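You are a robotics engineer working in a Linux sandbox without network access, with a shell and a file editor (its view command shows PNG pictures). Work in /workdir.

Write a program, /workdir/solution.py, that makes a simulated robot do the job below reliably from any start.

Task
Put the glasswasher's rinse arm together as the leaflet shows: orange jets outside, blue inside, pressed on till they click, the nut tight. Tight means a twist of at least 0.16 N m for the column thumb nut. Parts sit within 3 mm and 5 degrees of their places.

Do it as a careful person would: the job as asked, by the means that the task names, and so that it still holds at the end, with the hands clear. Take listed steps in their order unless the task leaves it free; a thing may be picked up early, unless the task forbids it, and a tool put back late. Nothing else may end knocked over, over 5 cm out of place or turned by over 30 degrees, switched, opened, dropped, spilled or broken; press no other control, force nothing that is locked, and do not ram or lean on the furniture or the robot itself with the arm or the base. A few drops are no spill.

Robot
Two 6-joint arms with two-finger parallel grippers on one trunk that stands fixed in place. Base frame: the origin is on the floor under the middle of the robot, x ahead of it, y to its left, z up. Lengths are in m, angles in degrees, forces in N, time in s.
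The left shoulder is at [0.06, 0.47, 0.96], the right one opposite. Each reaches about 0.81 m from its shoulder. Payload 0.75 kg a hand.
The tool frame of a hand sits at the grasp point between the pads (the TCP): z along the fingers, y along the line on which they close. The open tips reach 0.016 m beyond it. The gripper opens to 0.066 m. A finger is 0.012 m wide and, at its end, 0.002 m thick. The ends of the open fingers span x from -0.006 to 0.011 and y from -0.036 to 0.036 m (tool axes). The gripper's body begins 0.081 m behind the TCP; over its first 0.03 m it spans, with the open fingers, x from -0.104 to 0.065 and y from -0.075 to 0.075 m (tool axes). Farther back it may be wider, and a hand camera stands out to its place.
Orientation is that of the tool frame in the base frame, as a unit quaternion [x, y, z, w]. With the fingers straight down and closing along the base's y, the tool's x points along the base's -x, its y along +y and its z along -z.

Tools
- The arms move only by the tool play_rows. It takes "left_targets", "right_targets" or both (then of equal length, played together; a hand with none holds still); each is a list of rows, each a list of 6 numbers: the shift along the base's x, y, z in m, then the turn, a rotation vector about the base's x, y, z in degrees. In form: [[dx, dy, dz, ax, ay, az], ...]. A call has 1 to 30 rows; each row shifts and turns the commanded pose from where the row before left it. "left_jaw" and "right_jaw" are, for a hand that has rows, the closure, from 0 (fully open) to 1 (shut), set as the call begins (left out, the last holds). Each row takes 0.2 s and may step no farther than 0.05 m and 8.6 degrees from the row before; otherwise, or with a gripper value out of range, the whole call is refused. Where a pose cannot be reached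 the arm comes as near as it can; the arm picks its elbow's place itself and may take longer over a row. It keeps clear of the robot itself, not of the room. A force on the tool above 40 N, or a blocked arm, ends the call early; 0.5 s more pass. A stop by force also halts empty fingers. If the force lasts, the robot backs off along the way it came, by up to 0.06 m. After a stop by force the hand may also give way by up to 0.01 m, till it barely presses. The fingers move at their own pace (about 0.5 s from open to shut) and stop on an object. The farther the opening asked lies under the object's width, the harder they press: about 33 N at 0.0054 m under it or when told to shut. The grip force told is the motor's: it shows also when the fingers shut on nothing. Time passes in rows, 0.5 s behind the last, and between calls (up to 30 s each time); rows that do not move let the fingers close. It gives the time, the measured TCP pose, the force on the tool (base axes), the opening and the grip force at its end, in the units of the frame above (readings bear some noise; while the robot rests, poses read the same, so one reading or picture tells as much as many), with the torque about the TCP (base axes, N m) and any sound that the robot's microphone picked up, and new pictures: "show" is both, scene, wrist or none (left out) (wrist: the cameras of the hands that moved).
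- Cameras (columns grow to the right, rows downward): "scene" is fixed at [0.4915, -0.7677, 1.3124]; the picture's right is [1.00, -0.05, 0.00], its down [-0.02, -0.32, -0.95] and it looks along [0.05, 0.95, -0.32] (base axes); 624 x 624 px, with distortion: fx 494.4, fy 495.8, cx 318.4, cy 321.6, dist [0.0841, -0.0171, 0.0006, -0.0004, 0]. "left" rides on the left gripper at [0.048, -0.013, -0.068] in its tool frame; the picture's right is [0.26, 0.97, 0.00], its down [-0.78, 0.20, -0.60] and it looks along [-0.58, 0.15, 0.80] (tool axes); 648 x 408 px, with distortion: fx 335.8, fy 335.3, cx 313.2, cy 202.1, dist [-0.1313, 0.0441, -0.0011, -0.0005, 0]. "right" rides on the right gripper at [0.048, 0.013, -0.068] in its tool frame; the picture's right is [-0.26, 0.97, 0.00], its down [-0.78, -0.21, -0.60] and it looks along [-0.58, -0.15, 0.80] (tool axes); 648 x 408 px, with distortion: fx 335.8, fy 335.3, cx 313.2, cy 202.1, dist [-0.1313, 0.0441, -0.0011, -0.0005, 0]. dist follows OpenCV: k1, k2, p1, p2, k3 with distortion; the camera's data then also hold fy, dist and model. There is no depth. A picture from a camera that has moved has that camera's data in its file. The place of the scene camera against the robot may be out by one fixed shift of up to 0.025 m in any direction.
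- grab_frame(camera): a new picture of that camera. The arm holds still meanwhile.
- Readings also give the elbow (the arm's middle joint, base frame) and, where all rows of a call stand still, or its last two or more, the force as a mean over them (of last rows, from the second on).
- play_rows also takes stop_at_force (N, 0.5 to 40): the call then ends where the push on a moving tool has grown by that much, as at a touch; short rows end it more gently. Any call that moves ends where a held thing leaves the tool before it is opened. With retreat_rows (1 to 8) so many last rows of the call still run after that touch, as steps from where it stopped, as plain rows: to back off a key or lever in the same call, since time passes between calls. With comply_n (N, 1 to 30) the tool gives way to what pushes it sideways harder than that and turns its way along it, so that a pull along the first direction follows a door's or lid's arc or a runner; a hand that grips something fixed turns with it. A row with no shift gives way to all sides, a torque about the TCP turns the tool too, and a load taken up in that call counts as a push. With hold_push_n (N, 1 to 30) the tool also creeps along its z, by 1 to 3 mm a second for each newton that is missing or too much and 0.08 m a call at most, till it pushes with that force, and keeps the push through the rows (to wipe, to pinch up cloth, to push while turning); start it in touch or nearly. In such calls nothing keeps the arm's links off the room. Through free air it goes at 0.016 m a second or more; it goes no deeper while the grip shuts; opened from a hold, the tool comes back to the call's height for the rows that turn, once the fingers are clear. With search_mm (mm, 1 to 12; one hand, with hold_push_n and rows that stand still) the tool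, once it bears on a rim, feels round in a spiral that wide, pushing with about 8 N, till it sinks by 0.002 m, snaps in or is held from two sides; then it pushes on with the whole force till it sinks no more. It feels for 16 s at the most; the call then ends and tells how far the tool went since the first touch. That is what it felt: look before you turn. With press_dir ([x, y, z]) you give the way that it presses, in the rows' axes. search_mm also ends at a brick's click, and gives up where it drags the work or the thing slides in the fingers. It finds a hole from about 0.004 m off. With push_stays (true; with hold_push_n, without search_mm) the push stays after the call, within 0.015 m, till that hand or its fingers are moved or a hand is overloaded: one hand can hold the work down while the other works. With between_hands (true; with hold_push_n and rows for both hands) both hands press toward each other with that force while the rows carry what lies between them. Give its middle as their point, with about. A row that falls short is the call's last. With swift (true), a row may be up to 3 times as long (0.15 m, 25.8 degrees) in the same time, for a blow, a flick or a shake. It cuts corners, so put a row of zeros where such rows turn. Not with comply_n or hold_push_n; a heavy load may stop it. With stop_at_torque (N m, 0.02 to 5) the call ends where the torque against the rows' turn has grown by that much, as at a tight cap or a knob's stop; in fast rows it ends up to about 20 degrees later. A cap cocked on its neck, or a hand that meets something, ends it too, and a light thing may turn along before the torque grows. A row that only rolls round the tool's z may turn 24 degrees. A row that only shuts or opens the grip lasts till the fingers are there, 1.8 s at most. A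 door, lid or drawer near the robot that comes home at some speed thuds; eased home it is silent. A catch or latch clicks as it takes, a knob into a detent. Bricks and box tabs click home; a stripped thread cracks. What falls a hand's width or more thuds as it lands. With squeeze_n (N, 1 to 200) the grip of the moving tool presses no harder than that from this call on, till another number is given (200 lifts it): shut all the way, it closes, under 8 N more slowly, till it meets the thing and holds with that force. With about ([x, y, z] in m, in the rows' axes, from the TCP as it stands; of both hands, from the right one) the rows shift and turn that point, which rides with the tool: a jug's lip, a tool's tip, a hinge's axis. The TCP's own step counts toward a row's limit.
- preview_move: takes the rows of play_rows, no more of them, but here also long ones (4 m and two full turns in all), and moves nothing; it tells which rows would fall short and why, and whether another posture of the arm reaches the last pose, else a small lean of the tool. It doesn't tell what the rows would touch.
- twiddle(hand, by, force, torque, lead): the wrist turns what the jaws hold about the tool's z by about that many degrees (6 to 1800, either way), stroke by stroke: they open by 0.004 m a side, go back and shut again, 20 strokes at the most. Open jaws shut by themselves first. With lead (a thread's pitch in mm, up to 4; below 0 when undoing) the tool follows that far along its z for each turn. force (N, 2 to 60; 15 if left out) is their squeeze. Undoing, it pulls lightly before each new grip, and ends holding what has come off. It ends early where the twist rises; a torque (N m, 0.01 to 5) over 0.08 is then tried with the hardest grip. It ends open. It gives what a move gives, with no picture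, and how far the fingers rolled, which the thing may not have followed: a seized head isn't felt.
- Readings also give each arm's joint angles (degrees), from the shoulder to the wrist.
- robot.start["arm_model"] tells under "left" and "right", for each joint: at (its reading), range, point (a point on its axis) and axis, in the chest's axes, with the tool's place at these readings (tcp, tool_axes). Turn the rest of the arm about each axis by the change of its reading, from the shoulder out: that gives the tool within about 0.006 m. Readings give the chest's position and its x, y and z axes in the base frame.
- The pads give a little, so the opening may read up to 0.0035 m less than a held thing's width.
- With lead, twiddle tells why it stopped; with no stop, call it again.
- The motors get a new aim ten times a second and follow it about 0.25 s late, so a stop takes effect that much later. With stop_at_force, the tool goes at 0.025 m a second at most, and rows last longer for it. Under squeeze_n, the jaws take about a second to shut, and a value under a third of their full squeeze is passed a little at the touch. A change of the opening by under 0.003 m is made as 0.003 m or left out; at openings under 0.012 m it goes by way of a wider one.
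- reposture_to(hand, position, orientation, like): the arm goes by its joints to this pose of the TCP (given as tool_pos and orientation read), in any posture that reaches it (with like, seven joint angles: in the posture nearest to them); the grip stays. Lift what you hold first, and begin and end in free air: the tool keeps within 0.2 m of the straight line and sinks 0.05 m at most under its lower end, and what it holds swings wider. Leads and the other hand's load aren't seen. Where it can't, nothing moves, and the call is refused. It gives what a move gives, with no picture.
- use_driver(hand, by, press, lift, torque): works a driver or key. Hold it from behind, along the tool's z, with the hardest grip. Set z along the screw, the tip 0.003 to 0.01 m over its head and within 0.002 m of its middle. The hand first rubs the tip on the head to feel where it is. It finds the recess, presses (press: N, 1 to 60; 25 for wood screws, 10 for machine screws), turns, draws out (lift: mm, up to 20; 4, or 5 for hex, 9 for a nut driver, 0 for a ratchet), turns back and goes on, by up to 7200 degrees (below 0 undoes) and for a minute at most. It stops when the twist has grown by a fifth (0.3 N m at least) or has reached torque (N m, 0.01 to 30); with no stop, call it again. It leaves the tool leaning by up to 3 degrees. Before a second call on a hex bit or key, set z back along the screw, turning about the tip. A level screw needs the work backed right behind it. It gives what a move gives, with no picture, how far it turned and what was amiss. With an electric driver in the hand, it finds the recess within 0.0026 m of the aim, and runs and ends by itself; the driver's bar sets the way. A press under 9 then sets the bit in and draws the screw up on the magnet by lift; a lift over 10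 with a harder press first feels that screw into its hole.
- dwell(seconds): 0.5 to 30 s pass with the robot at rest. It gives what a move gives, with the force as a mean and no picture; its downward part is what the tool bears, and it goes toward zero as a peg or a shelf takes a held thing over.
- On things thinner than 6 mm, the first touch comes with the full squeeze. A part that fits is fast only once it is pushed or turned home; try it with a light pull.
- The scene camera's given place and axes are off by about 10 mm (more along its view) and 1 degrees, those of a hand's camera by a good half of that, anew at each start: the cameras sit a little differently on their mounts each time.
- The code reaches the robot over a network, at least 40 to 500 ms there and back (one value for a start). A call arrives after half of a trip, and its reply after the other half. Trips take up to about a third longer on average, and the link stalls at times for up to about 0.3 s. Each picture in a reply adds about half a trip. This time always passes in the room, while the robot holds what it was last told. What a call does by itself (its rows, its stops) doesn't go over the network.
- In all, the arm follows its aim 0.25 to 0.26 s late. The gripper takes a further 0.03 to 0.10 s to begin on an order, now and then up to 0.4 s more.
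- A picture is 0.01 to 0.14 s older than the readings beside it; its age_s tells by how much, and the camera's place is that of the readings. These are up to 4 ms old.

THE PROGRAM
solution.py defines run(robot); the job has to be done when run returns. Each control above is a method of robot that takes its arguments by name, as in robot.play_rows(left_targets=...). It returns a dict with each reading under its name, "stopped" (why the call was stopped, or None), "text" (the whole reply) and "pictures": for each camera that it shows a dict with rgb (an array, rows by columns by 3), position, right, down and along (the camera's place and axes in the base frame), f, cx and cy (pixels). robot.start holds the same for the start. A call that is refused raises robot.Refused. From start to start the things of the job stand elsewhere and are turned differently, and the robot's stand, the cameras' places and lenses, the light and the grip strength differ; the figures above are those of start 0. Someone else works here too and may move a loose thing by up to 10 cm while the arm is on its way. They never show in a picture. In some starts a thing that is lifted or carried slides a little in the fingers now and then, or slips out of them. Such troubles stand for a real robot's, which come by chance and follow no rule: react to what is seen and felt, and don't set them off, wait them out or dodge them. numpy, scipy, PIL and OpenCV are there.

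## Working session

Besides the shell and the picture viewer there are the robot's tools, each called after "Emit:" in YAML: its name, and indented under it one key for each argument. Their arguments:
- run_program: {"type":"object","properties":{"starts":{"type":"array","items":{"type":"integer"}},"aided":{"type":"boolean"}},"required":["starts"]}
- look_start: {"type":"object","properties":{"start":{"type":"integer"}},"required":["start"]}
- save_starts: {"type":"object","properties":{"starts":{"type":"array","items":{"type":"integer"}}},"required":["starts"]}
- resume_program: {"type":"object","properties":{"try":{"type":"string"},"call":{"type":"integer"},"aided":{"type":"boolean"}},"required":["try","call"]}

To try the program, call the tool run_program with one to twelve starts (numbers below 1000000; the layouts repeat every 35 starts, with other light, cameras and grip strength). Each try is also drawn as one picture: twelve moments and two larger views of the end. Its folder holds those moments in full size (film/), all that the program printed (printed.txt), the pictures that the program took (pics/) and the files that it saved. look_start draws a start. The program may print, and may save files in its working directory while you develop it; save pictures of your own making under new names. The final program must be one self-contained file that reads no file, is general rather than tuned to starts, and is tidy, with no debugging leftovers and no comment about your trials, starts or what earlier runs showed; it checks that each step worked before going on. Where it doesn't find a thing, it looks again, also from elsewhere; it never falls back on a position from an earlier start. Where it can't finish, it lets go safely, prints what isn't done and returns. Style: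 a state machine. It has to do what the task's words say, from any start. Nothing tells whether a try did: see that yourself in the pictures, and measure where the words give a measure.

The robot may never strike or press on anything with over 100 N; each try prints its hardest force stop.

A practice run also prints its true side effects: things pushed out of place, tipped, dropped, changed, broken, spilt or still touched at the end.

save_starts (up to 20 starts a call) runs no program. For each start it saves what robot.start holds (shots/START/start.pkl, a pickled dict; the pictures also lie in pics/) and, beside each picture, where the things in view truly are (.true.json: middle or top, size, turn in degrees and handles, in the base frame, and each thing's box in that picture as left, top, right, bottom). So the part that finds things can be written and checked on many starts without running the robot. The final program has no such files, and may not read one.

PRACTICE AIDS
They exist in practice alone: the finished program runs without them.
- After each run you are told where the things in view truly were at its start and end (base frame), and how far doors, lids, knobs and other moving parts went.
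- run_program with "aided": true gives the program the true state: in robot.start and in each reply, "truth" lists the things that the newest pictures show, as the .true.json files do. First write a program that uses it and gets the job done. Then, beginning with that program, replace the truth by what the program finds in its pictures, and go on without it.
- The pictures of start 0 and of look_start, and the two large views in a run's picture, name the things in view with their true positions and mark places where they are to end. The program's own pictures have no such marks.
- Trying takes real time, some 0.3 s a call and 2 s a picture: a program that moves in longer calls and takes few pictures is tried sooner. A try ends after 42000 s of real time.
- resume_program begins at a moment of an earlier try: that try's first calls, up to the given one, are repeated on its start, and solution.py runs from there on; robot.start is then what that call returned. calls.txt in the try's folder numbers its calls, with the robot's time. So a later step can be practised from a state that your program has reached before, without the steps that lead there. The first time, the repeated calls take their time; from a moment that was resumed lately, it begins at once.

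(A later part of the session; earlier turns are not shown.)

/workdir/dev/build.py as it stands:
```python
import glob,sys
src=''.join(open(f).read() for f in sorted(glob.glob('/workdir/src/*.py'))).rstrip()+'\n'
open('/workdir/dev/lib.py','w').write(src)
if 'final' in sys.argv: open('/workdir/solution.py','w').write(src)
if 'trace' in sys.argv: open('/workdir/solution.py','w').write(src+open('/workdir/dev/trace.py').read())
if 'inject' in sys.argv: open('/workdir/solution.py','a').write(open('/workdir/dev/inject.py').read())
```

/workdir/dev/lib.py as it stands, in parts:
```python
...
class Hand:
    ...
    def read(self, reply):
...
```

```bash
cd /workdir && cat src/80_* src/85_*
```

```text
# ------------------------------------------------------------------ moving a hand

PARKS = {side: frame(attitude(0), [0.3, shoulder[1], 1.157]) for side, shoulder in SHOULDERS.items()}


def parked(hand):
    return np.linalg.norm((hand.pose - PARKS[hand.side])[:3, 3]) < 0.03


class Setback(Exception):
    """A step didn't work out; the job goes on from a safe place."""


class Load:
    """A part in a hand: its pose in the tool frame as it was taken and as last seen, and the opening that holds it."""

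    def __init__(self, part, hold, opening):
        self.part, self.taken, self.hold, self.opening = part, hold, hold, opening

    @property
    def points(self):
        skin = self.part.shape.skin
        return carry(self.hold, skin[::len(skin) // 150 + 1])


class Mover:
    """The moves that the job is made of. Each raises Setback if it is stopped or the load slips out."""

    def __init__(self, rig):
        self.rig, self.hands = rig, list(rig.hands.values())
        self.scene = None

    def outcome(self, hand, done, look):
        if hand.load and hand.opening < hand.load.opening - 4 * MM:
            raise Setback(f'the {hand.load.part.name} slipped out of the {hand.side} hand')
        if not done:
            raise Setback(f"the {hand.side} hand's move ended early ({self.rig.reply.get('stopped') or 'out of reach'})")
        return self.rig.view(hand) if look else None

    def follow(self, hand, path, look=False, opening=None, free=True):
        done = self.rig.follow({hand: path}, free, openings=None if opening is None else {hand: opening},
                               rest=2 * look, look=look)
        return self.outcome(hand, done, look)

    def send(self, hand, commands, look=False, rest=1):
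        return self.outcome(hand, self.rig.play({hand: commands}, rest=rest + look, look=look), look)

    def send_both(self, commands, rest=1):
        done = self.rig.play(commands, rest=rest)
        for hand in commands:
            self.outcome(hand, done, False)

    def set_jaws(self, hand, opening, squeeze=200, look=False):
        done = self.rig.play({hand: []}, {hand: opening}, rest=3, look=look, squeeze_n=squeeze)
        return self.outcome(hand, done, look)

    def straight(self, hand, tool, speed):
        path = hand.path_straight(tool, speed=speed)
        if path is None:
            raise Setback(f'a pose is out of reach of the {hand.side} hand')
        return path

    def glide(self, hand, tool, speed=0.06, look=False, free=True):
        """Moves the tool straight to a pose."""
        return self.follow(hand, self.straight(hand, tool, speed), look, free=free)

    def drag(self, hand, tool, force):
        """Moves the tool straight to a pose against a resistance that takes this force."""
        commands = hand.commands_along(self.straight(hand, tool, 0.025))
        shares = np.minimum(1, np.arange(1, len(commands) + 1) / 3)[:, None]
        self.send(hand, list(commands + shares * self.pushing(hand, force)), rest=2)

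    def travel(self, hand, goal, look=False, opening=None):
        """Takes a hand to joint readings by a free way. The other hand is parked, unless it holds a mounted part."""
        if np.isnan(goal).any():
            raise Setback(f'a pose is out of reach of the {hand.side} hand')
        for other in self.hands:
            if other is not hand and not other.tied:
                self.park(other)
        return self.take_route(hand, goal, look, opening)

    def park(self, hand):
        if not parked(hand):
            self.take_route(hand, hand.joints_for(PARKS[hand.side]))

    def take_route(self, hand, goal, look=False, opening=None):
        obstacles = self.scene.obstacles(hand.load and hand.load.part)
        for other in self.hands:
            if other.tied:
                obstacles = obstacles.with_arm(other.side, other.q)
        corners = find_route(hand, goal, obstacles, max(hand.opening, opening or 0), hand.load and hand.load.points)
        if corners is None:
            raise Setback(f'the {hand.side} hand has no free way')
        path = []
        for start, corner in zip([hand.q] + corners, corners):
            path += path[-1:] + hand.path_by_joints(corner, start)
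        return self.follow(hand, path, look, opening)

    def draw_off(self, hand):
        """Takes a hand up from wherever it has stopped. An empty one first opens a little and backs out."""
        if not hand.load:
            self.rig.play({hand: []}, {hand: min(FULL_OPENING, hand.opening + 0.012)}, rest=2, squeeze_n=200)
            back = hand.path_straight(hand.pose @ frame(None, -0.02 * UP), speed=0.05)
            self.rig.follow({hand: back or [hand.q]}, free=False)
        rise = max(0.015, 1.02 - hand.pose[2, 3]) + (0.02 if hand.load else 0)
        self.rig.follow({hand: hand.path_up(rise)}, free=False)
        self.rig.take_command(hand)

    def set_down(self, hand):
        """Lowers what a hand holds till it rests on something, and lets go of it there."""
        if hand.load:
            try:
                self.lower(hand, hand.pose, np.arange(0, -0.3, -0.008), (0, 0, 0))
            finally:
                hand.load = None
                self.draw_off(hand)

    def settle(self, hand, tool, tolerance, point=(0, 0, 0), slack=2.5 * MM, tries=4):
        """Corrects the command till a point of the tool is where it would be at a pose, with some slack in height."""
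        for _ in range(tries):
            error = carry(hand.pose, point) - carry(tool, point)
            goal = hand.joints_for(shifted(tool, UP * np.clip(error[2], -0.7 * slack, 0.7 * slack)))
            if np.isnan(goal).any() or (math.hypot(*error[:2]) < tolerance and abs(error[2]) < slack):
                break
            self.send(hand, [hand.command + 0.9 * (goal - hand.q)])

    def lower(self, hand, tool, heights, point, stirs=()):
        """Takes a point of the tool down through heights above its place at a pose, till it is held up.

        There it stirs round in circles of the given radii, to get past. Returns the height that it has come to.
        """
        def error():
            return carry(hand.pose, point) - carry(tool, point)

        for height in heights:
            self.glide(hand, shifted(tool, UP * height), 0.025, free=False)
            aside = np.zeros(2)
            for radius in stirs:
                if error()[2] > height + 4 * MM:
                    aside = np.clip(aside - 0.8 * error()[:2], -4 * MM, 4 * MM)
                    self.stir(hand, shifted(tool, np.r_[aside, max(error()[2] - 12 * MM, -6 * MM)]), radius)
            if error()[2] > height + 4 * MM:
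                break
        return error()[2]

    def stir(self, hand, tool, radius):
        offsets = [0 * UP] + [radius * level(a) for a in np.radians(np.arange(0, 361, 45))] + [0 * UP]
        path = hand.joints_for(np.array([shifted(tool, offset) for offset in offsets]))
        if not np.isnan(path).any():
            self.follow(hand, list(path), free=False)

    def pushing(self, hand, force, point=(0, 0, 0)):
        """What to add to the command for the soft arm to push with a force at a point of the tool."""
        return LAG_PER_TORQUE * (jacobian(hand.side, hand.q, point)[:3].T @ force)

    def relax(self, hand):
        """Takes the push off a hand that bears on something."""
        self.send(hand, [hand.q + hand.middle])

    def let_go(self, openings):
        """Opens some hands while what is left of their push is taken off, so that they never pull on what they held."""
        for hand in openings:
            hand.load = None
        done = self.rig.play({hand: [hand.q + hand.middle] for hand in openings}, openings, rest=2, squeeze_n=200)
        for hand in openings:
            self.outcome(hand, done, False)

    def roll(self, hand, angle, look=False):
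        """Turns the last joint alone, to an angle."""
        steps = max(1, math.ceil(abs(angle - hand.command[5]) / (22 * DEG)))
        angles = np.linspace(hand.command[5], angle, steps + 1)[1:]
        return self.send(hand, [np.r_[hand.command[:5], a] for a in angles], look)


# ------------------------------------------------------------------ keeping track of the parts

SURVEY = [((0.38, 0.42, 1.07, 20, -5, -10), (0.30, 0.04, 1.07, -30, -15, 15)),
          ((0.46, 0.34, 1.07, 50, -20, -15), (0.42, -0.04, 1.07, 0, 10, 15)),
          ((0.46, 0.22, 1.07, 80, -5, -15), (0.42, -0.20, 1.10, -40, 0, 5)),
          ((0.52, 0.28, 1.10, -20, 10, 5), (0.46, -0.16, 1.07, 60, -5, -15)),
          ((0.38, 0.32, 1.10, -10, -15, -15), (0.34, -0.14, 1.07, 60, -10, 0)),
          ((0.46, 0.28, 1.10, -90, -20, 15), (0.36, -0.26, 1.07, 100, -20, -5)),
          ((0.38, 0.08, 1.07, -70, 10, 5), (0.52, -0.32, 1.07, 50, -10, -5)),
          ((0.38, 0.14, 1.07, -10, -15, -5), (0.36, -0.30, 1.07, 20, -10, 15))]
CLOSE, WIDE = 0.16, 0.25


def plain(shape, pose):
    """The pose without a round part's turn about its own axis, and with a washer's upper face up."""
    if shape is ARM:
        return pose
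    axis = pose[:3, 2] * (-1 if GRIPS[shape].flips and pose[2, 2] < 0 else 1)
    return frame(lying(angle_between(axis, UP), heading(axis)), pose[:3, 3])


def middle_of(part):
    return carry(part.pose, UP * (0.016 if part.shape in (ARM, COLUMN) else 0))


def colour_share(part, pose, views):
    """How much of a part's place in the pictures has its colour."""
    masks = [(part.shape.draw(np.zeros_like(view.hidden), pose, view) > 0) & (view.hidden == 0) for view in views]
    return sum(np.isin(v.colours[m], part.colours).sum() for v, m in zip(views, masks)) / (sum(map(np.sum, masks)) + 1)


def convincing(part, fit):
    return fit is not None and fit.score > SURE[part.shape] and colour_share(part, fit.pose, fit.views) > 0.2


def find_again(part, views, scene, ignoring=()):
    """Brings a loose part's pose up to date, looking where it was and then wherever the views reach."""
    others, fit = [*scene.things(part), *ignoring], None
    if part.pose is not None:
        guess = slide(part.shape, part.pose, views, 12 * MM, others)[0]
        fit = rested_fit(part.shape, guess, views, scene.board, others)
        if part.shape in (JET, NUT) or not convincing(part, fit):
            rival = recognise(part.shape, guess[:3, 3], heading(guess[:3, 0]), views, scene.board, others)
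            fit = rival if rival and rival.score > fit.score + 0.02 else fit
    if not convincing(part, fit):
        fit = next(iter(search(part.shape, part.colours, views, scene.board, others)), None)
    if convincing(part, fit):
        part.pose = plain(part.shape, fit.pose)
    return convincing(part, fit)


def fit_from_near(part, view, scene):
    """The fit of a loose part just ahead of the fingers."""
    others = scene.things(part)
    leaning = abs(math.sin(2 * tilt_of(part.pose))) > 0.05
    free = freedom(3 * MM, 3 * DEG * leaning, 8 * DEG, 2.5 * MM)
    guesses = [slide(part.shape, shifted(part.pose, UP * z * MM), [view], 9 * MM, others) for z in (-3, 0, 3)]
    return Fit(part.shape, max(guesses, key=lambda guess: guess[1])[0], free, [view], others, (6, 4, 3, 3))


def fit_in_hand(load, view):
    """Brings the pose of a held part up to date; it may have slid or turned between the pads."""
    shape, axes, taken = load.part.shape, view.tool[:3, :3], view.tool @ load.taken
    free = np.kron(np.eye(2), axes) * [1.5 * MM, 0.4 * MM, 1.5 * MM, 0.7 * DEG, 2.5 * DEG, 0.7 * DEG]
    pitches, twists = (0, -10, 10, -20, 20, -35, 35), (0,)
    if shape is ARM:
        free = np.c_[free, np.r_[0, 0, 0, taken[:3, 2] * 2 * DEG]]
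        pitches, twists = (0, -4, 4, -8, 8, -14, 14, -22, 22), (0, -4, 4, -9, 9)
    fit = Fit(shape, taken, free, [view], reaches=(6, 4, 3, 3))
    turned = [nudged(taken @ frame(rot_z(twist * DEG)), np.r_[0, 0, 0, axes[:, 1] * pitch * DEG])
              for pitch in pitches for twist in twists]
    guesses = [slide(shape, guess, [view], 11 * MM, plane=axes.T[::2]) for guess in turned]
    slid = Fit(shape, max(guesses, key=lambda guess: guess[1])[0], 2 * free, [view], reaches=(6, 4, 3, 3))
    if slid.score > fit.score + 0.1:
        fit, load.taken = slid, inverse(view.tool) @ slid.pose
    load.hold = inverse(view.tool) @ fit.pose
    load.part.pose = fit.pose
    return fit


def fit_assembly(view, scene, radius=35 * MM):
    """Brings the column's place and the yaw of the rinse arm, which spins on it, up to date."""
    shape, others = scene.assembly(), scene.things(*scene.stack())
    last = scene.board.rest(COLUMN, frame(rot_z(scene.yaw), scene.column.pose[:3, 3]))
    free = freedom(2 * MM, 0.4 * DEG, 2 * DEG * scene.arm.mounted, 1 * MM)

    def fit_round(pose, sweep, reach):
        turns = np.radians(np.arange(-sweep, sweep + 1, 3)) if scene.arm.mounted else [0]
        guesses = [slide(shape, pose @ frame(rot_z(turn)), [view], reach, others) for turn in turns]
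        guess, _ = max(guesses, key=lambda guess: guess[1] * (1 - 25 * np.linalg.norm((guess[0] - pose)[:3, 3])))
        return Fit(shape, guess, free, [view], others, (8, 6, 4, 3, 3))

    fit = fit_round(last, 6, 9 * MM)
    if fit.score < 0.55:
        for pose in (last, slide(COLUMN, last, [view], radius, others)[0]):
            fit = max(fit, fit_round(pose, 90, 5 * MM), key=lambda fit: fit.score * fit.count ** 0.3)
    if fit.score < (0.42 if fit.count > 60 else 0.5) or fit.count < 28:
        return False
    scene.column.pose = frame(None, carry(fit.pose, UP * 0.9 * STUD_TOP) - UP * 0.9 * STUD_TOP)
    scene.yaw = heading(fit.pose[:3, 0])
    scene.restack()
    return True


def black_hole(view, point, hidden):
    """The pixel of the small black hole that lies near a point; None if none is seen there."""
    uv, scale = view.project(point), view.focal[0] / np.linalg.norm(point - view.eye)
    size = 2 * round(8 * MM * scale) + 1
    if not view.inside(uv, 6):
        return None
    light = cv2.getRectSubPix(view.rgb.max(2), (size, size), tuple(uv), patchType=cv2.CV_32F)
    around = cv2.morphologyEx(light, cv2.MORPH_CLOSE, cv2.getStructuringElement(cv2.MORPH_ELLIPSE, (size // 3 | 1,) * 2))
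    dark = 1 - (light + 10) / (around + 10)
    offsets = np.dstack(np.meshgrid(*[np.arange(size) - size // 2] * 2))
    near = np.linalg.norm(offsets, axis=2) < 3.5 * MM * scale
    blob = cv2.GaussianBlur(dark, (0, 0), 0.7 * MM * scale) * near
    peak = offsets.reshape(-1, 2)[blob.argmax()]
    within = np.linalg.norm(offsets - peak, axis=2) < 2.2 * MM * scale
    if blob.max() < 0.2 or sample(hidden, uv + offsets[within]).any():
        return None
    weights = np.clip(dark[within] - 0.4 * blob.max(), 0, 0.4 * blob.max())
    return uv + weights @ offsets[within] / weights.sum()


def sight_spigot(view, scene, spigot):
    """Where a jet belongs, by the black holes of the spigots and mounted jets; None if this spigot's isn't seen."""
    arm, taken = scene.arm.pose, [part.spigot for part in scene.stack()]
    hidden = covered(view, [(shape, pose) for shape, pose in scene.things(*scene.stack()) if pose[2, 3] > arm[2, 3]], 0)
    holes = {x: np.array([x, 0, SEAT_HEIGHTS[JET] + JET.high if x in taken else ARM.high]) for x in SPIGOTS}
    seen = {x: black_hole(view, carry(arm, hole), hidden) for x, hole in holes.items()}
    seen = {x: uv for x, uv in seen.items() if uv is not None}
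    if spigot not in seen:
        return None
    free = freedom(1 * MM, 0.3 * DEG, 0.7 * DEG, 1 * MM)

    def misfits(steps):
        pose = nudged(arm, free @ steps)
        return np.r_[np.ravel([view.project(carry(pose, holes[x])) - uv for x, uv in seen.items()]) / 0.5, steps]

    pose = nudged(arm, free @ least_squares(misfits, np.zeros(free.shape[1]), loss='soft_l1').x)
    return view.on_plane([seen[spigot]], carry(pose, holes[spigot])[2])[0] + UP * (SEAT_HEIGHTS[JET] - ARM.high)


def seen_in_place(part, view, scene):
    """Whether a view shows a mounted part where it belongs."""
    others = scene.things(part)
    guess = slide(part.shape, part.pose, [view], 3 * MM, others)[0]
    fit = Fit(part.shape, guess, freedom(1.5 * MM, 2 * DEG, rise=2 * MM), [view], others, (5, 3, 3))
    return fit.score > 0.45 and colour_share(part, fit.pose, [view]) > 0.2
```

```bash
cd /workdir && sed -n 1,330p src/90_*
```

```text
# ------------------------------------------------------------------ the job

PECKS = np.array([(0, 0, 0), (0, 0, 0), (1.3, 0, 0), (-1.3, 0, 0), (0, 1.3, 0), (0, -1.3, 0)]) * MM
STIRS = (1.2 * MM, 2.2 * MM)
ARM_PLAY = 3.6 * DEG
HARDEST_PRESS = 34
ASTRIDE_COLUMN = 20 * MM
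NUT_GRIP = 8 * MM
TIGHT_TWIST = 0.26
MOST_SETBACKS = 8
MOST_SEARCHES = 6
MOST_PRESSES = 6
MOST_STEPS = 500


def aligned(tool, hold, axis, place):
    """The tool's pose, turned as little as need be, that has the held part at a place and along an axis."""
    axes = turn_onto((tool @ hold)[:3, 2], axis) @ tool[:3, :3]
    return frame(axes, place - axes @ hold[:3, 3])


def squared(shape, hold):
    """A part's pose in the tool frame, once the closing pads have brought it to the middle and squared it up."""
    axis = hold[:3, 2]
    axes = turn_onto(axis, axis * ([0, 1, 0] if abs(axis[1]) > 0.7 else [1, 0, 1])) @ hold[:3, :3]
    middle = UP * 0.016 * (shape is ARM)
    hold = frame(axes, carry(hold, middle) * [1, 0, 1] - axes @ middle)
    return hold @ FLIP if GRIPS[shape].flips and hold[2, 2] > 0 else hold


def fit_to_mount(load):
    """Whether a part is held so that it can go onto its seat, the fingertips staying clear of what is under it."""
    shape, hold = load.part.shape, load.hold
    tips = carry(inverse(hold), np.vstack(both_fingers(FINGER_TIP, load.opening)))
    if shape is NUT and abs(hold[0, 3]) > 2.2 * MM:
        return False
    return bool(GRIPS[shape].mountable(hold, (4 if shape is NUT else 8) * DEG)) and tips[:, 2].min() > shape.low - 2 * MM


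class Job(Mover):
    """The state machine. Each state is a method that returns the next state, or None at the end."""

    def __init__(self, robot):
        super().__init__(Rig(robot))
        self.part = self.hand = self.planner = self.choice = None
        self.surveys = self.presses = self.unheard = self.inspections = 0

    # ---- getting to know the place

    def survey(self):
        """Both cameras look over the board; their pictures calibrate the arms and show where the parts lie."""
        self.surveys += 1
        if self.surveys > 3:
            return self.finish
        views = []
        for hand in self.hands:
            self.rig.take_command(hand)
        for pair in SURVEY:
            tools = [frame(attitude(*np.radians(p[3:])), p[:3] + UP * 0.01 * (self.surveys - 1)) for p in pair]
            goals = {hand: hand.joints_for(tool) for hand, tool in zip(self.hands, tools)}
            paths = {hand: hand.path_by_joints(q) for hand, q in goals.items() if not np.isnan(q).any()}
            if paths and self.rig.follow(paths, rest=2, look=True):
                views += [self.rig.view(hand) for hand in paths]
        misfit, matches = calibrate(self.hands, views) if len(views) >= 12 else (math.inf, 0)
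        board = Board.find(views) if misfit < 2.5 and matches > 100 else None
        if board is None:
            for hand in self.hands:
                hand.set_errors(np.zeros(15))
            return self.survey
        scene = self.scene = Scene(self.hands, board)
        for part in sorted(scene.parts, key=lambda part: -part.shape.radius * (part.shape is not NUT)):
            find_again(part, views, scene)
        scene.lay_ground(clutter_heights(views, board, scene.things()))
        return self.choose

    def choose(self):
        """Turns to the next part in the leaflet's order; of two jets alike, to the easier one."""
        scene = self.scene
        if self.unlatched() and all(sum(jet.done for jet in jets) == 2 for jets in scene.jets()):
            return self.press_home
        todo = [part for part in scene.parts if not part.done]
        if not todo:
            return self.inspect
        if self.part is None or self.part.name != todo[0].name:
            self.presses = 0
            for hand in self.hands:
                hand.shunned.clear()
        found = [part for part in todo if part.name == todo[0].name and part.pose is not None and not part.mounted]
        self.part = (found + todo)[0]
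        if len(found) > 1:
            self.part = min(found, key=lambda part: scene.planner(part).pick(part.pose, roughly=True).cost)
        if self.part.mounted:
            return self.verify
        if self.part.pose is None:
            return self.seek
        return self.stand_column if self.part is scene.column else self.look_closely

    def look_at(self, point, distance, earlier=(), hands=None, near=None):
        """A view of a point by an empty hand, in a list; an empty list if there is no way to see it."""
        obstacles, eyes = self.scene.obstacles(), [view.eye for view in earlier]
        empty = [hand for hand in self.hands if not hand.load]
        hand, q = look_pose(hands or empty, obstacles, point, distance, eyes, near)
        if hand is None:
            hand, q = look_pose(empty, obstacles, point, distance + 0.05, eyes)
        if hand is None:
            return []
        self.hand = hand
        return [self.travel(hand, q, look=True, opening=FULL_OPENING)]

    def seek(self):
        """Looks for a part that isn't where it was: round that place, all over the board, and last on its seat."""
        part, scene = self.part, self.scene
        sweep = carry(scene.board.pose, [(x, y, 0) for x in (-0.28, -0.14, 0, 0.14, 0.3) for y in (-0.12, 0.06)])
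        views, refuted = [], []
        if part.pose is not None:
            last = part.pose[:3, 3] * [1, 1, 0] + UP * BOARD
            sweep = [last, last, last] + sorted(sweep, key=lambda point: np.linalg.norm(point - last))
            refuted = [(part.shape, part.pose)] * (part.searches % 2)
        part.pose = None
        part.searches += 1
        for point in sweep if part.searches <= MOST_SEARCHES else ():
            views += self.look_at(point, WIDE, views)
            if views and find_again(part, views[-4:], scene, refuted):
                return self.choose
        if part.placed and part.spigot in [seat.spigot for seat in scene.seats(part)]:
            scene.mount(part, part.spigot)
        raise Setback(f'the {part.name} is nowhere to be seen')

    def look_closely(self):
        part, scene = self.part, self.scene
        choice = scene.planner(part, roughly=True).pick(part.pose, roughly=True)
        near = choice.hand.joints_for(hover_over(choice.tool)) if np.isfinite(choice.cost) else None
        views = self.look_at(middle_of(part), CLOSE, hands=None if near is None else [choice.hand], near=near)
        if not (views and find_again(part, views, scene)):
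            views += self.look_at(middle_of(part), CLOSE + 0.03, views)
            if not (views and find_again(part, views, scene)):
                return self.seek
        return self.pick

    # ---- taking and carrying

    def grasp(self, choice):
        """Closes the fingers on the current part; False if it isn't as expected from near."""
        part, hand = self.part, choice.hand
        self.hand = hand
        view = self.travel(hand, hand.joints_for(hover_over(choice.tool)), look=True, opening=choice.opening)
        fit = fit_from_near(part, view, self.scene)
        if fit.score < 0.45:
            return False
        tool = fit.pose @ inverse(part.pose) @ choice.tool
        part.pose = fit.pose
        point = choice.hold[:3, 3] * (part.shape not in (ARM, COLUMN))
        self.glide(hand, shifted(tool, UP * 9 * MM))
        self.settle(hand, shifted(tool, UP * 9 * MM), 1.5 * MM, point, 3 * MM)
        self.glide(hand, tool, 0.025, free=False)
        self.settle(hand, tool, 0.8 * MM, point, 1.6 * MM, 3)
        hold = inverse(hand.pose) @ part.pose
        self.set_jaws(hand, 0)
        if abs(hand.opening - choice.width + 1.2 * MM) > 2.2 * MM:
            raise Setback(f'the fingers missed the {part.name}')
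        if part.shape is not COLUMN:
            hand.load = Load(part, squared(part.shape, hold), hand.opening)
        return True

    def release(self, opening, rise):
        """Lets go and draws the hand up; returns its view from there."""
        self.let_go({self.hand: opening})
        return self.follow(self.hand, self.hand.path_up(rise), look=True)

    def stand_column(self):
        """The column is too heavy to lift. If it overhangs the board or stands too far off, it is slid."""
        column, scene = self.part, self.scene
        views = self.look_at(middle_of(column), CLOSE + 0.04, hands=self.hands[:1])
        if not (views and find_again(column, views, scene)):
            return self.seek
        stand = scene.best_stand()
        shift = (stand - column.pose[:3, 3]) * [1, 1, 0]
        if np.linalg.norm(shift) < 12 * MM or column.moves >= 3:
            column.pose = frame(None, column.pose[:3, 3])
            column.done = True
            return self.choose
        column.moves += 1
        choice = plan_slide(self.hands, scene.obstacles(column), column.pose, shift)
        if not np.isfinite(choice.cost) or not self.grasp(choice):
            raise Setback('the column could not be gripped')
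        hand = self.hand
        upright = frame(turn_onto(column.pose[:3, 2], UP) @ column.pose[:3, :3], stand)
        goal = upright @ inverse(column.pose) @ hand.pose
        self.drag(hand, goal, 9 * unit(shift) + 4 * UP)
        self.relax(hand)
        column.pose = frame(None, stand + (hand.pose - goal)[:3, 3] * [1, 1, 0])
        self.release(choice.opening + 0.01, 0.06)
        return self.stand_column

    def pick(self):
        """Takes the part up. If it is hemmed in, the rinse arm is turned aside, or the fingers make do with less room."""
        part, scene = self.part, self.scene
        self.planner = scene.planner(part)
        for rooms in ROOMS:
            choice = self.planner.pick(part.pose, rooms=rooms)
            if np.isfinite(choice.cost):
                break
            turn = scene.arm.mounted and part.turns < 3 and scene.best_turn(part, rooms)
            if turn:
                part.turns += 1
                return functools.partial(self.turn_arm, *turn)
        else:
            raise Setback(f'no hand can take the {part.name} where it lies')
        if not self.grasp(choice):
            raise Setback(f'the {part.name} is not where it was')
        hand, part.placed, part.screwed = self.hand, False, 0
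        self.glide(hand, shifted(hand.pose, UP * 10 * MM))
        fit_in_hand(hand.load, self.glide(hand, hover_over(choice.tool), look=True))
        return self.carry

    def turn_arm(self, angle, choice):
        scene, hand = self.scene, choice.hand
        self.part, scene.arm.done = scene.arm, False
        if not self.grasp(choice):
            raise Setback('the rinse arm is not where it was')
        scene.mount(scene.arm)
        steps = np.linspace(0, angle, math.ceil(abs(angle) / (5 * DEG)) + 1)[1:]
        path = hand.joints_for(np.array([swung(hand.pose, scene.arm.pose[:3, 3], step) for step in steps]))
        if not np.abs(np.diff([hand.q, *path], axis=0)).max() < 20 * DEG:
            raise Setback('the rinse arm cannot be turned that far')
        self.follow(hand, list(path), free=False)
        scene.yaw += angle
        scene.restack()
        return functools.partial(self.verify, self.release(choice.opening, 0.045))

    def carry(self):
        """Decides, by how the part lies in the hand, whether it goes onto its seat or is laid down first."""
        part, load = self.part, self.hand.load
        self.choice = self.planner.place(self.hand, load.hold, load.opening + 1.2 * MM, fit_to_mount(load))
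        if self.choice is None or not np.isfinite(self.choice.cost):
            raise Setback(f'there is no place to bring the {part.name}')
        if self.choice.seat is None:
            return self.lay_down
        return {JET: self.set_jet, NUT: self.set_nut}.get(part.shape, self.thread_on)

    def lay_down(self):
        part, hand, choice = self.part, self.hand, self.choice
        stage, load = choice.tool @ choice.hold, hand.load
        fit_in_hand(load, self.travel(hand, hand.joints_for(hover_over(choice.tool)), look=True))
        tool = aligned(choice.tool, load.hold, stage[:3, 2], stage[:3, 3])
        self.glide(hand, shifted(tool, UP * 9 * MM))
        self.lower(hand, tool, (3 * MM, -1.5 * MM), load.hold[:3, 3])
        part.pose = plain(part.shape, self.scene.board.rest(part.shape, hand.pose @ load.hold))
        self.release(choice.opening + 4 * MM, 0.035)
        part.moves += 1
        if part.moves > 3:
            raise Setback(f'the {part.name} keeps lying awkwardly')
        return self.look_closely if self.scene.column.done else self.choose

    def look_over_seat(self, tool, seat):
        """Holds the part beside and above its seat and brings both up to date.

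        Returns the view, and the state to go on with if the part can't be mounted as planned.
        """
        part, hand, scene = self.part, self.hand, self.scene
        view = self.travel(hand, hand.joints_for(seat.lookout(hand, tool, part.shape)), look=True)
        fit_in_hand(hand.load, view)
        if not fit_assembly(view, scene):
            return view, self.find_seat
        pose = tool @ hand.load.hold
        astray = np.linalg.norm((pose - scene.seat_of(part.shape, seat.spigot))[:2, 3])
        if astray < 15 * MM and fit_to_mount(hand.load) and tilt_of(pose) < 12 * DEG:
            return view, None
        return view, self.replan

    def replan(self):
        self.part.plans += 1
        if self.part.plans % 3 == 0:
            raise Setback(f'the {self.part.name} does not line up with its seat')
        self.planner = self.scene.planner(self.part)
        return self.carry

    def find_seat(self):
        """Looks for the column with the other hand, since it isn't seen where it was."""
        scene, holder, views = self.scene, self.hand, []
        bare = len(scene.stack()) == 1
        while not views or not (find_again(scene.column, views, scene) if bare else fit_assembly(views[-1], scene, 0.11)):
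            view = self.look_at(middle_of(scene.column), WIDE, views) if len(views) < 3 else []
            if not view:
                raise Setback('the column is not where it was')
            views += view
        self.hand = holder
        if bare and np.linalg.norm((scene.best_stand() - scene.column.pose[:3, 3])[:2]) > 20 * MM:
            scene.column.done, scene.column.moves = False, 0
            return self.put_aside
        return self.replan

    # ---- mounting

    def thread_on(self):
        """Slides the ring, the arm or the collar down the column."""
        part, hand, choice = self.part, self.hand, self.choice
        _, instead = self.look_over_seat(choice.tool, choice.seat)
        if instead:
            return instead
        hold, slide = hand.load.hold, choice.seat.slide
        point = hold[:3, 3]
        tool = aligned(choice.tool, hold, UP, self.scene.seat_of(part.shape)[:3, 3])
        self.glide(hand, shifted(tool, UP * (slide + 7 * MM)))
        self.settle(hand, shifted(tool, UP * (slide + 7 * MM)), 1 * MM, point, 3 * MM)
        heights = np.r_[np.arange(slide - 7 * MM, 3 * MM, -8 * MM), -1 * MM]
        if self.lower(hand, tool, heights, point, STIRS) > max(slide - 19 * MM, 4.5 * MM):
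            self.glide(hand, shifted(tool, UP * (slide + 10 * MM)), free=False)
            raise Setback(f'the {part.name} caught on the stud')
        self.relax(hand)
        part.pose = hand.pose @ hold
        self.scene.mount(part)
        return functools.partial(self.verify, self.release(choice.opening, 0.045))

    def ease_down(self):
        """Runs the open fingers down both sides of the column, onto a part that may hang on it askew."""
        part, scene = self.part, self.scene
        seat, = scene.seats(part)
        choice = plan_ease(self.hands, scene.obstacles(*scene.stack()), part.shape, seat)
        if not np.isfinite(choice.cost):
            return functools.partial(self.verify, eased=True)
        hand = self.hand = choice.hand
        above, point = shifted(choice.tool, UP * (seat.slide + seat.GAP)), FINGER_TIP.mean(0) * [1, 0, 1]
        part.pose = shifted(part.pose, UP * (seat.slide + seat.GAP))
        try:
            self.travel(hand, hand.joints_for(above), opening=ASTRIDE_COLUMN)
        finally:
            scene.restack()
        self.settle(hand, above, 1 * MM, point, 4 * MM)
        self.lower(hand, choice.tool, np.r_[np.arange(seat.slide, 3 * MM, -8 * MM), 0], point, STIRS)
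```

```bash
cd /workdir && sed -n 331,610p src/90_*
```

```text
        return functools.partial(self.verify, self.release(0.05, 0.045), eased=True)

    def set_jet(self):
        """Puts a jet over its spigot and presses it on."""
        part, hand, scene, choice = self.part, self.hand, self.scene, self.choice
        x, tool, seat, wanted = choice.seat.spigot, choice.tool, choice.seat, self.rig.latched + 1
        for attempt, peck in enumerate(PECKS):
            view, instead = self.look_over_seat(tool, seat)
            if instead:
                return instead
            sighted = sight_spigot(view, scene, x)
            place = scene.seat_of(JET, x)[:3, 3] if sighted is None else sighted
            hold, outward = hand.load.hold, level(scene.yaw) * np.sign(x)
            point = hold[:3, 3]
            tool = aligned(tool, hold, UP + outward * 0.4 * ARM_PLAY, place + outward * 0.4 * MM + peck)
            if sighted is None and attempt == 0:
                continue
            above = shifted(tool, UP * (seat.slide + 6 * MM))
            self.glide(hand, shifted(above, UP * 6 * MM))
            self.glide(hand, above, 0.025)
            self.settle(hand, above, 0.6 * MM, point, 3 * MM)
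            height = self.lower(hand, tool, np.arange(seat.slide - 3 * MM, -11 * MM, -4 * MM), point)
            if height < seat.slide - abs(x) * ARM_PLAY - 2.2 * MM or self.rig.latched >= wanted:
                scene.mount(part, x)
                self.press([hand], wanted)
                return functools.partial(self.verify, self.release(choice.opening, 0.03))
            self.glide(hand, shifted(above, UP * 6 * MM), free=False)
        raise Setback(f'the {part.name} would not go over its spigot')

    def unlatched(self):
        """How many of the mounted jets have yet to click."""
        return max(0, sum(map(len, self.scene.jets())) - self.rig.latched - self.unheard)

    def press(self, hands, wanted):
        """Presses ever harder on the jets in these hands, till so many are latched, they slide, or the column tips."""
        starts = {hand: hand.q + hand.middle + hand.sense * LAG_HALF_BAND for hand in hands}
        lopsided, before = abs(sum(hand.load.part.spigot for hand in hands)) > 0.1, hands[0].pose
        heights = []

        def push(force):
            self.send_both({hand: [start + self.pushing(hand, -force * UP, hand.load.hold[:3, 3])]
                            for hand, start in starts.items()}, rest=2)
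            heights.append([(hand.pose @ hand.load.hold)[2, 3] for hand in hands])
            return np.subtract(heights[0], heights[-1]).max()

        for force in np.arange(4 if lopsided else 9, HARDEST_PRESS, 2.5):
            if self.rig.latched >= wanted or push(force) > (2.5 if lopsided else 7) * MM or \
                    max(np.linalg.norm(hand.force) for hand in hands) > HARDEST_PRESS:
                break
        if lopsided:
            self.glide(hands[0], before, 0.025, free=False)
        elif len(heights) > 1:
            push(9)

    def press_home(self):
        """Takes the two jets of one colour, one in each hand, and presses on both at once to keep the column level."""
        scene, pairs = self.scene, self.scene.jets()
        jets = pairs[-1 if self.presses == MOST_PRESSES // 2 else 0]
        self.part = jets[self.presses % 2]
        self.presses += 1
        if self.presses > MOST_PRESSES:
            self.unheard, self.presses = self.unheard + self.unlatched(), 0
            return self.choose
        obstacles = scene.obstacles(*jets)
        choices = plan_pair(self.hands, obstacles, [jet.pose for jet in jets]) or \
            {jets.index(self.part): plan_press(self.hands, obstacles, self.part.pose)}
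        for index, choice in choices.items():
            self.part = jets[index]
            self.part.done = False
            if not (np.isfinite(choice.cost) and self.grasp(choice)):
                raise Setback(f'the {self.part.name} could not be gripped on its spigot')
        self.press([choice.hand for choice in choices.values()], self.rig.latched + self.unlatched())
        self.let_go({choice.hand: choice.opening for choice in choices.values()})
        for choice in choices.values():
            self.hand = choice.hand
            self.follow(self.hand, self.hand.path_up(0.03))
        scene.restack()
        if self.unlatched():
            raise Setback('a jet has not clicked')
        return self.choose

    def set_nut(self):
        """Sets the nut on the stud and gives it its first turn before letting go."""
        part, hand, choice = self.part, self.hand, self.choice
        for peck in PECKS:
            _, instead = self.look_over_seat(choice.tool, choice.seat)
            if instead:
                return instead
            point, slide = hand.load.hold[:3, 3], choice.seat.slide
            axes = attitude(heading(-choice.tool[:3, 0]))
            tool = frame(axes, self.scene.seat_of(NUT)[:3, 3] + 0.8 * peck - axes @ point)
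            above = shifted(tool, UP * (slide + 5 * MM))
            self.glide(hand, shifted(above, UP * 6 * MM))
            self.glide(hand, above, 0.025)
            self.settle(hand, above, 0.5 * MM, point)
            if self.lower(hand, tool, np.array([2, -2, -5]) * MM, point) < 2.5 * MM:
                self.roll(hand, STROKE[1])
                self.relax(hand)
                before = hand.pose
                self.glide(hand, shifted(before, UP * 6 * MM), 0.025, free=False)
                if hand.pose[2, 3] < before[2, 3] + 3 * MM:
                    self.relax(hand)
                    part.screwed = STROKE[1] - STROKE[0]
                    self.scene.mount(part)
                    part.pose = plain(NUT, hand.pose @ hand.load.hold)
                    hand.load = None
                    return self.screw_nut
            self.follow(hand, hand.path_up(above[2, 3] + 8 * MM - hand.pose[2, 3]), free=False)
        raise Setback('the thumb nut would not start on its thread')

    def regrip_nut(self, squeeze, push):
        """Opens, rolls back and grips the nut anew from straight above; returns the command without the push."""
        nut, hand = self.part, self.hand
        self.set_jaws(hand, 0.043)
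        view = self.roll(hand, STROKE[0], look=True)
        guess = slide(NUT, frame(None, nut.pose[:3, 3]), [view], 7 * MM)[0]
        fit = Fit(NUT, guess, freedom(1.5 * MM, rise=0.7 * MM), [view], reaches=(5, 3, 3))
        if fit.score < 0.4:
            raise Setback('the thumb nut is not where it was')
        nut.pose = fit.pose
        tool = frame(attitude(heading(-hand.pose[:3, 0])), nut.pose[:3, 3] + UP * NUT_GRIP)
        self.settle(hand, tool, 0.8 * MM, slack=1.5 * MM, tries=6)
        self.set_jaws(hand, 0, squeeze)
        if abs(hand.opening - 0.0286) > 2.5 * MM:
            raise Setback('the fingers missed the thumb nut')
        free = hand.command.copy()
        self.send(hand, [free + self.pushing(hand, -push * UP)])
        return free

    def screw_nut(self):
        """Runs the nut down stroke by stroke; near its seat in short turns, till the twist says that it is tight."""
        nut, hand = self.part, self.hand
        idle, rising = [], False
        while not nut.tight:
            travel = nut.screwed / (2 * math.pi) * THREAD_PITCH
            if travel > NUT_TRAVEL + 5 * MM:
                nut.screwed = 0
                raise Setback('the thumb nut does not come tight')
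            far = travel < NUT_TRAVEL - 4 * MM
            free = self.regrip_nut(*((15, 4) if far else (200, 8)))
            start = hand.q[5]
            while hand.command[5] < STROKE[1] - DEG and not nut.tight:
                self.roll(hand, min(STROKE[1], hand.command[5] + (110 if far else 7 if rising else 20) * DEG))
                twist = -hand.torques[5] - min(np.median(idle + [0.05]), 0.12)
                if twist > 0.75 * TIGHT_TWIST:
                    self.send(hand, [])
                    twist = (twist - hand.torques[5] - min(np.median(idle + [0.05]), 0.12)) / 2
                rising |= twist > 0.08 and not far
                idle += [] if rising else [-hand.torques[5]]
                nut.tight = twist > TIGHT_TWIST
            nut.screwed += hand.q[5] - start
            nut.pose = shifted(nut.pose, -UP * THREAD_PITCH * (hand.q[5] - start) / (2 * math.pi))
            self.send(hand, [np.r_[free[:5], hand.q[5]]])
        return functools.partial(self.verify, self.release(0.05, 0.04))

    # ---- checking

    def verify(self, view=None, eased=False):
        """Makes sure that the part is on its seat; takes it as loose again if it isn't seen there from any side."""
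        part, scene = self.part, self.scene
        views, located = [view] if view else [], False
        for attempt in range(4):
            if attempt or not views:
                views += self.look_at(middle_of(part), CLOSE + 0.02 * attempt, views)
            if not views or not fit_assembly(views[-1], scene):
                continue
            located = True
            if seen_in_place(part, views[-1], scene):
                if part.shape is NUT and not part.tight:
                    return self.reach_nut
                part.done = True
                return self.choose
        if part.shape in (RING, ARM, COLLAR) and not eased:
            return self.ease_down
        if located or not (part.tight or part.shape is JET):
            part.mounted = part.tight = False
        raise Setback(f'the {part.name} is not seen on its seat')

    def reach_nut(self):
        """Comes back over a nut that is on its thread but not yet tight."""
        nut = self.part
        tools = np.array([frame(attitude(yaw), nut.pose[:3, 3] + UP * 0.04) for yaw in TURNS])
        options = [(hand, q) for hand in self.hands for q in hand.joints_for(tools) if not np.isnan(q).any()]
        if not options:
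            raise Setback('no hand can turn the thumb nut')
        hand, q = min(options, key=lambda option: abs(option[1][5] - STROKE[0]) + posture_costs(option[1]))
        self.hand = hand
        fit_assembly(self.travel(hand, q, look=True, opening=0.05), self.scene)
        self.glide(hand, frame(hand.pose_at(q)[:3, :3], nut.pose[:3, 3] + UP * (NUT_GRIP + 2 * MM)), 0.04)
        return self.screw_nut

    def inspect(self):
        """A last look at the whole: whatever is missing from it is taken up again."""
        scene = self.scene
        self.inspections += 1
        doubted = [part for part in scene.parts if part.shape in (JET, NUT)]
        for view in self.look_at(middle_of(scene.arm), WIDE):
            if fit_assembly(view, scene):
                doubted = [part for part in doubted if not seen_in_place(part, view, scene)]
        if not doubted or self.inspections > 2:
            return self.finish
        for part in doubted:
            part.done = False
        return self.choose

    def recover(self, setback):
        """Gets the hand into free air and goes on from what is then known, or gives up on a part that keeps failing."""
        print(f'Setback: {setback}.')
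        part, scene = self.part, self.scene
        part.setbacks += 1
        for hand in self.hands:
            if hand is self.hand or not parked(hand):
                hand.shunned.append(hand.q)
                if hand.load and (hand.tied or hand.opening < hand.load.opening - 4 * MM):
                    self.lose_load(hand)
                self.draw_off(hand)
        holder = next((hand for hand in self.hands if hand.load), None)
        if holder:
            self.hand = holder
            return self.put_aside if part.setbacks % 2 == 0 or part.setbacks >= MOST_SETBACKS else self.carry
        if part.pose is not None and part not in scene.stack():
            part.pose = plain(part.shape, scene.board.rest(part.shape, part.pose))
        return self.finish if part.setbacks >= MOST_SETBACKS else self.choose

    def lose_load(self, hand):
        """Notes where the part left the hand. Right over a seat, it may well have landed on that."""
        part = hand.load.part
        if not part.mounted:
            part.pose = hand.pose @ hand.load.hold
            for seat in self.scene.seats(part):
                if np.linalg.norm((seat.pose - part.pose)[:2, 3]) < 8 * MM:
                    self.scene.mount(part, seat.spigot)
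        hand.load = None

    def put_aside(self):
        """Lays the load down, so that it can be taken anew."""
        load, scene = self.hand.load, self.scene
        self.planner = scene.planner(self.part, roughly=True)
        self.choice = self.planner.place(self.hand, load.hold, load.opening + 1.2 * MM, may_mount=False)
        if self.choice is None or not np.isfinite(self.choice.cost) or self.part.setbacks > MOST_SETBACKS + 1:
            return self.finish
        return self.lay_down

    def finish(self):
        """Lets go of what is held, takes both hands clear and says what isn't done."""
        if self.scene is None:
            print('Not done: the parts board was not found, so nothing is put together.')
            return None
        for hand in self.hands:
            for move in (self.set_down, self.park):
                try:
                    move(hand)
                except Setback as setback:
                    print(f'While clearing off: {setback}.')
        missing = [part.name for part in self.scene.parts if not part.done]
        missing += ['a jet was not heard to click'] * bool(self.unheard or self.unlatched())
        print('Not done: ' + ', '.join(missing) + '.' if missing else 'The rinse arm is put together.')
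        return None


def run(robot):
    job = Job(robot)
    state = job.survey
    for _ in range(MOST_STEPS):
        try:
            state = state()
        except Setback as setback:
            state = functools.partial(job.recover, setback)
        if state is None:
            return
    job.finish()
```

```bash
cd /workdir && python dev/build.py && awk 'length>120{print FILENAME":"FNR": "length}' src/*.py; cat > dev/unused.py <<'EOF'
import ast,re,collections
src=open('/workdir/dev/lib.py').read()
tree=ast.parse(src)
names=collections.Counter(re.findall(r'[A-Za-z_][A-Za-z_0-9]*',src))
loads=collections.Counter()
for n in ast.walk(tree):
    if isinstance(n,ast.Name) and isinstance(n.ctx,ast.Load): loads[n.id]+=1
    if isinstance(n,ast.Attribute) and isinstance(n.ctx,ast.Load): loads[n.attr]+=1
for n in ast.walk(tree):
    if isinstance(n,(ast.FunctionDef,ast.ClassDef)) and not loads[n.name] and not n.name.startswith('__'): print('unused def',n.name,n.lineno)
    if isinstance(n,ast.Attribute) and isinstance(n.ctx,ast.Store) and not loads[n.attr]: print('unused attr',n.attr,n.lineno)
    if isinstance(n,ast.Name) and isinstance(n.ctx,ast.Store) and not loads[n.id] and n.id!='_': print('unused name',n.id,n.lineno)
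    if isinstance(n,(ast.Import,ast.ImportFrom)):
        for a in n.names:
            if not loads[a.asname or a.name]: print('unused import',a.name)
for f in ast.walk(tree):
    if isinstance(f,ast.FunctionDef):
        st={n.id for n in ast.walk(f) if isinstance(n,ast.Name) and isinstance(n.ctx,ast.Store)}|{a.arg for a in f.args.args}
        ld={n.id for n in ast.walk(f) if isinstance(n,ast.Name) and isinstance(n.ctx,ast.Load)}
        for v in st-ld-{'_','self','cls'}: print('unused local',v,'in',f.name,f.lineno)
EOF
python dev/unused.py; cat dev/trace.py | head -80; cat dev/sub.py
```

```text
src/40_calibration.py:38: 121
src/50_shapes.py:141: 124
src/60_finding.py:156: 131
src/70_planning.py:157: 122
src/70_planning.py:305: 121
src/75_scene.py:59: 125
src/75_scene.py:127: 122
src/75_scene.py:143: 122
src/80_moving.py:37: 121
src/85_seeing.py:112: 121
src/90_job.py:37: 121
src/90_job.py:196: 122
src/90_job.py:282: 122
unused def wrap 54
unused def run 2590
unused attr grip_force 346
unused attr doubt 903
unused attr doubt 867
unused local uv in slide 843
unused local eye in edges 749


# ================================================================== development tracing (never in the final file)
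import os, sys, time, pickle, traceback
_LOG = None
_CPU = time.process_time()
def f1(v, n=1): return '[' + ' '.join(f'{x:.{n}f}' for x in np.ravel(v)) + ']'
def log(*a):
    global _LOG
    if _LOG is None: _LOG = open(os.environ.get('TRACELOG', 'log.txt'), 'w')
    print(*a, file=_LOG, flush=True)
NAMES = {COLUMN: 'col', ARM: 'arm', RING: 'ring', COLLAR: 'collar', JET: 'jet', NUT: 'nut'}
TRUE = {COLUMN: 'rinse column', ARM: 'rinse arm', RING: 'bearing ring', COLLAR: 'thrust collar', JET: 'rinse jet', NUT: 'column thumb nut'}
class Rec:
    def __init__(s, robot):
        s.r = robot; s.start = robot.start; s.Refused = robot.Refused; s.n = 0; s.job = None
        s.f = None if getattr(robot, 'replaying', None) is True else open('log.pkl', 'wb'); s._w('start', {}, robot.start, 0)
    def _w(s, name, kw, r, dt):
        if s.f is None: return
        r = dict(r)
        if r.get('pictures'): r['pictures'] = {c: {**p, 'rgb': None} for c, p in r['pictures'].items()}
        pickle.dump((name, kw, r, dt), s.f); s.f.flush()
    def __getattr__(s, name):
        def f(**kw):
            t = time.time()
            try: r = getattr(s.r, name)(**kw)
            except s.Refused as e:
                log('REFUSED', name, e); s._w(name, kw, {'refused': str(e)}, 0); raise
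            s.n += 1; s._w(name, kw, r, time.time() - t); return r
        return f
JOB = None
def overlay(view, items, S=400):
    uvs = [seen_edges(sh, T, view, [o for o in items if o[1] is not T])[1] for sh, T in items]
    a = uvs[0] if len(uvs[0]) else view.project(items[0][1][:3, 3])[None]
    c = (a.min(0) + a.max(0)) / 2; h = max(45, np.ptp(a, axis=0).max() * 0.62); k = S / (2 * h)
    im = cv2.warpAffine(view.rgb[:, :, ::-1], np.array([[k, 0, -(c[0] - h) * k], [0, k, -(c[1] - h) * k]]), (S, S), flags=cv2.INTER_CUBIC)
    for uv, col in zip(uvs, [(255, 0, 255), (0, 255, 255)] * 9):
        for p in (uv - c + h) * k: cv2.circle(im, (int(round(p[0] * 4)), int(round(p[1] * 4))), 6, col, -1, 16, 2)
    return im
def shot(view, items, tag):
    os.makedirs('fit', exist_ok=True); im = overlay(view, items); t = f'{JOB.rig.robot.n} {tag}'
    cv2.putText(im, t, (4, 16), 0, 0.5, (0, 0, 0), 3); cv2.putText(im, t, (4, 16), 0, 0.5, (255, 255, 255), 1)
    cv2.imwrite(f'fit/{JOB.rig.robot.n:03d}_{tag.split()[0]}.jpg', im)
def pstr(T): return f1(T[:3, 3] * 1000) + f' t{tilt_of(T) / DEG:.1f}'
def truth(shape, near=None):
    ts = [t for t in JOB.rig.reply.get('truth') or [] if t['name'] == TRUE[shape]]
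    if not ts: return ''
    t = min(ts, key=lambda t: np.linalg.norm(np.subtract(t['centre'], near if near is not None else 0)))
    return f"  TRUE {f1(np.array(t['centre']) * 1000, 0)} y{t['yaw']:.0f} t{t['tilt']}"
def hook(owner, name):
    def deco(after):
        get = (lambda: owner[name]) if isinstance(owner, dict) else (lambda: getattr(owner, name)); old = get()
        @functools.wraps(old)
        def new(*a, **k):
            r = old(*a, **k)
            try: after(r, *a, **k)
            except Exception: log('TRACE ERROR', traceback.format_exc())
            return r
        owner.__setitem__(name, new) if isinstance(owner, dict) else setattr(owner, name, new)
    return deco
G = globals(); LASTFIT = []; FITS = []
@hook(Fit, '__init__')
def _(r, self, *a, **k): LASTFIT[:] = [self]; FITS[:] = FITS[-5:] + [self]
@hook(Rig, 'call')
def _(r, self, control, **k):
    who = [f.f_code.co_name for f in (sys._getframe(i) for i in range(2, 8))]; who = [w for w in who if w not in ('play', 'follow', 'new', 'send', 'send_both', 'take_route', 'push')] + ["travel"]
    for h in self.hands.values():
        if h.side + '_targets' in k or k.get('hand') == h.side:
            log(f"  {self.robot.n} {r['clock']:.0f}s {h.side[0]} {who[0]:9s} r{len(k.get(h.side + '_targets', []))} {f1(h.pose[:3, 3] * 1000)} F{f1(h.force, 0)} w{h.opening * 1000:.1f}" + (f' q6 {h.q[5] / DEG:.0f} tau {h.torques[5]:.3f}' if who[0] == 'roll' else ''),
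                r.get('stopped') or '', r.get('heard') or '', 'OUT OF REACH' * ('out of reach' in r['text']))
@hook(G, 'calibrate')
def _(r, hands, views): log('calib', r, *[f1(h.errors * np.r_[[57.3] * 6, [1000] * 6, [57.3] * 3]) for h in hands])
@hook(G, 'convincing')
def _(r, part, fit):
    if fit is not None: part.lastfit = fit
@hook(G, 'find_again')
def _(r, part, views, scene, ignoring=()):
    f = getattr(part, 'lastfit', None); part.lastfit = None
    log('     find', part.name, r, *([pstr(f.pose), f'h{heading(f.pose[:3, 0 if part.shape is ARM else 2]) / DEG:.0f} s{f.score:.2f} c{colour_share(part, f.pose, f.views):.2f}', truth(part.shape, f.pose[:3, 3])] if f else []))
    if f and len(views) < 8: shot(f.views[0], [(part.shape, f.pose)], f'find {f.score:.2f}')
def sub(f,a,b,n=1):
    f='/workdir/'+f; s=open(f).read(); assert s.count(a)>=1,(f,a); assert n==0 or s.count(a)==n,(f,a,s.count(a)); open(f,'w').write(s.replace(a,b))
def cut(f,a,b,new):
    f='/workdir/'+f; s=open(f).read(); i=s.index(a); j=s.index(b,i); open(f,'w').write(s[:i]+new+s[j:])
H,C,SH,F,P,S,M,V,J,T=['src/'+n+'.py' for n in '30_hand 40_calibration 50_shapes 60_finding 70_planning 75_scene 80_moving 85_seeing 90_job'.split()]+['dev/trace.py']
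```

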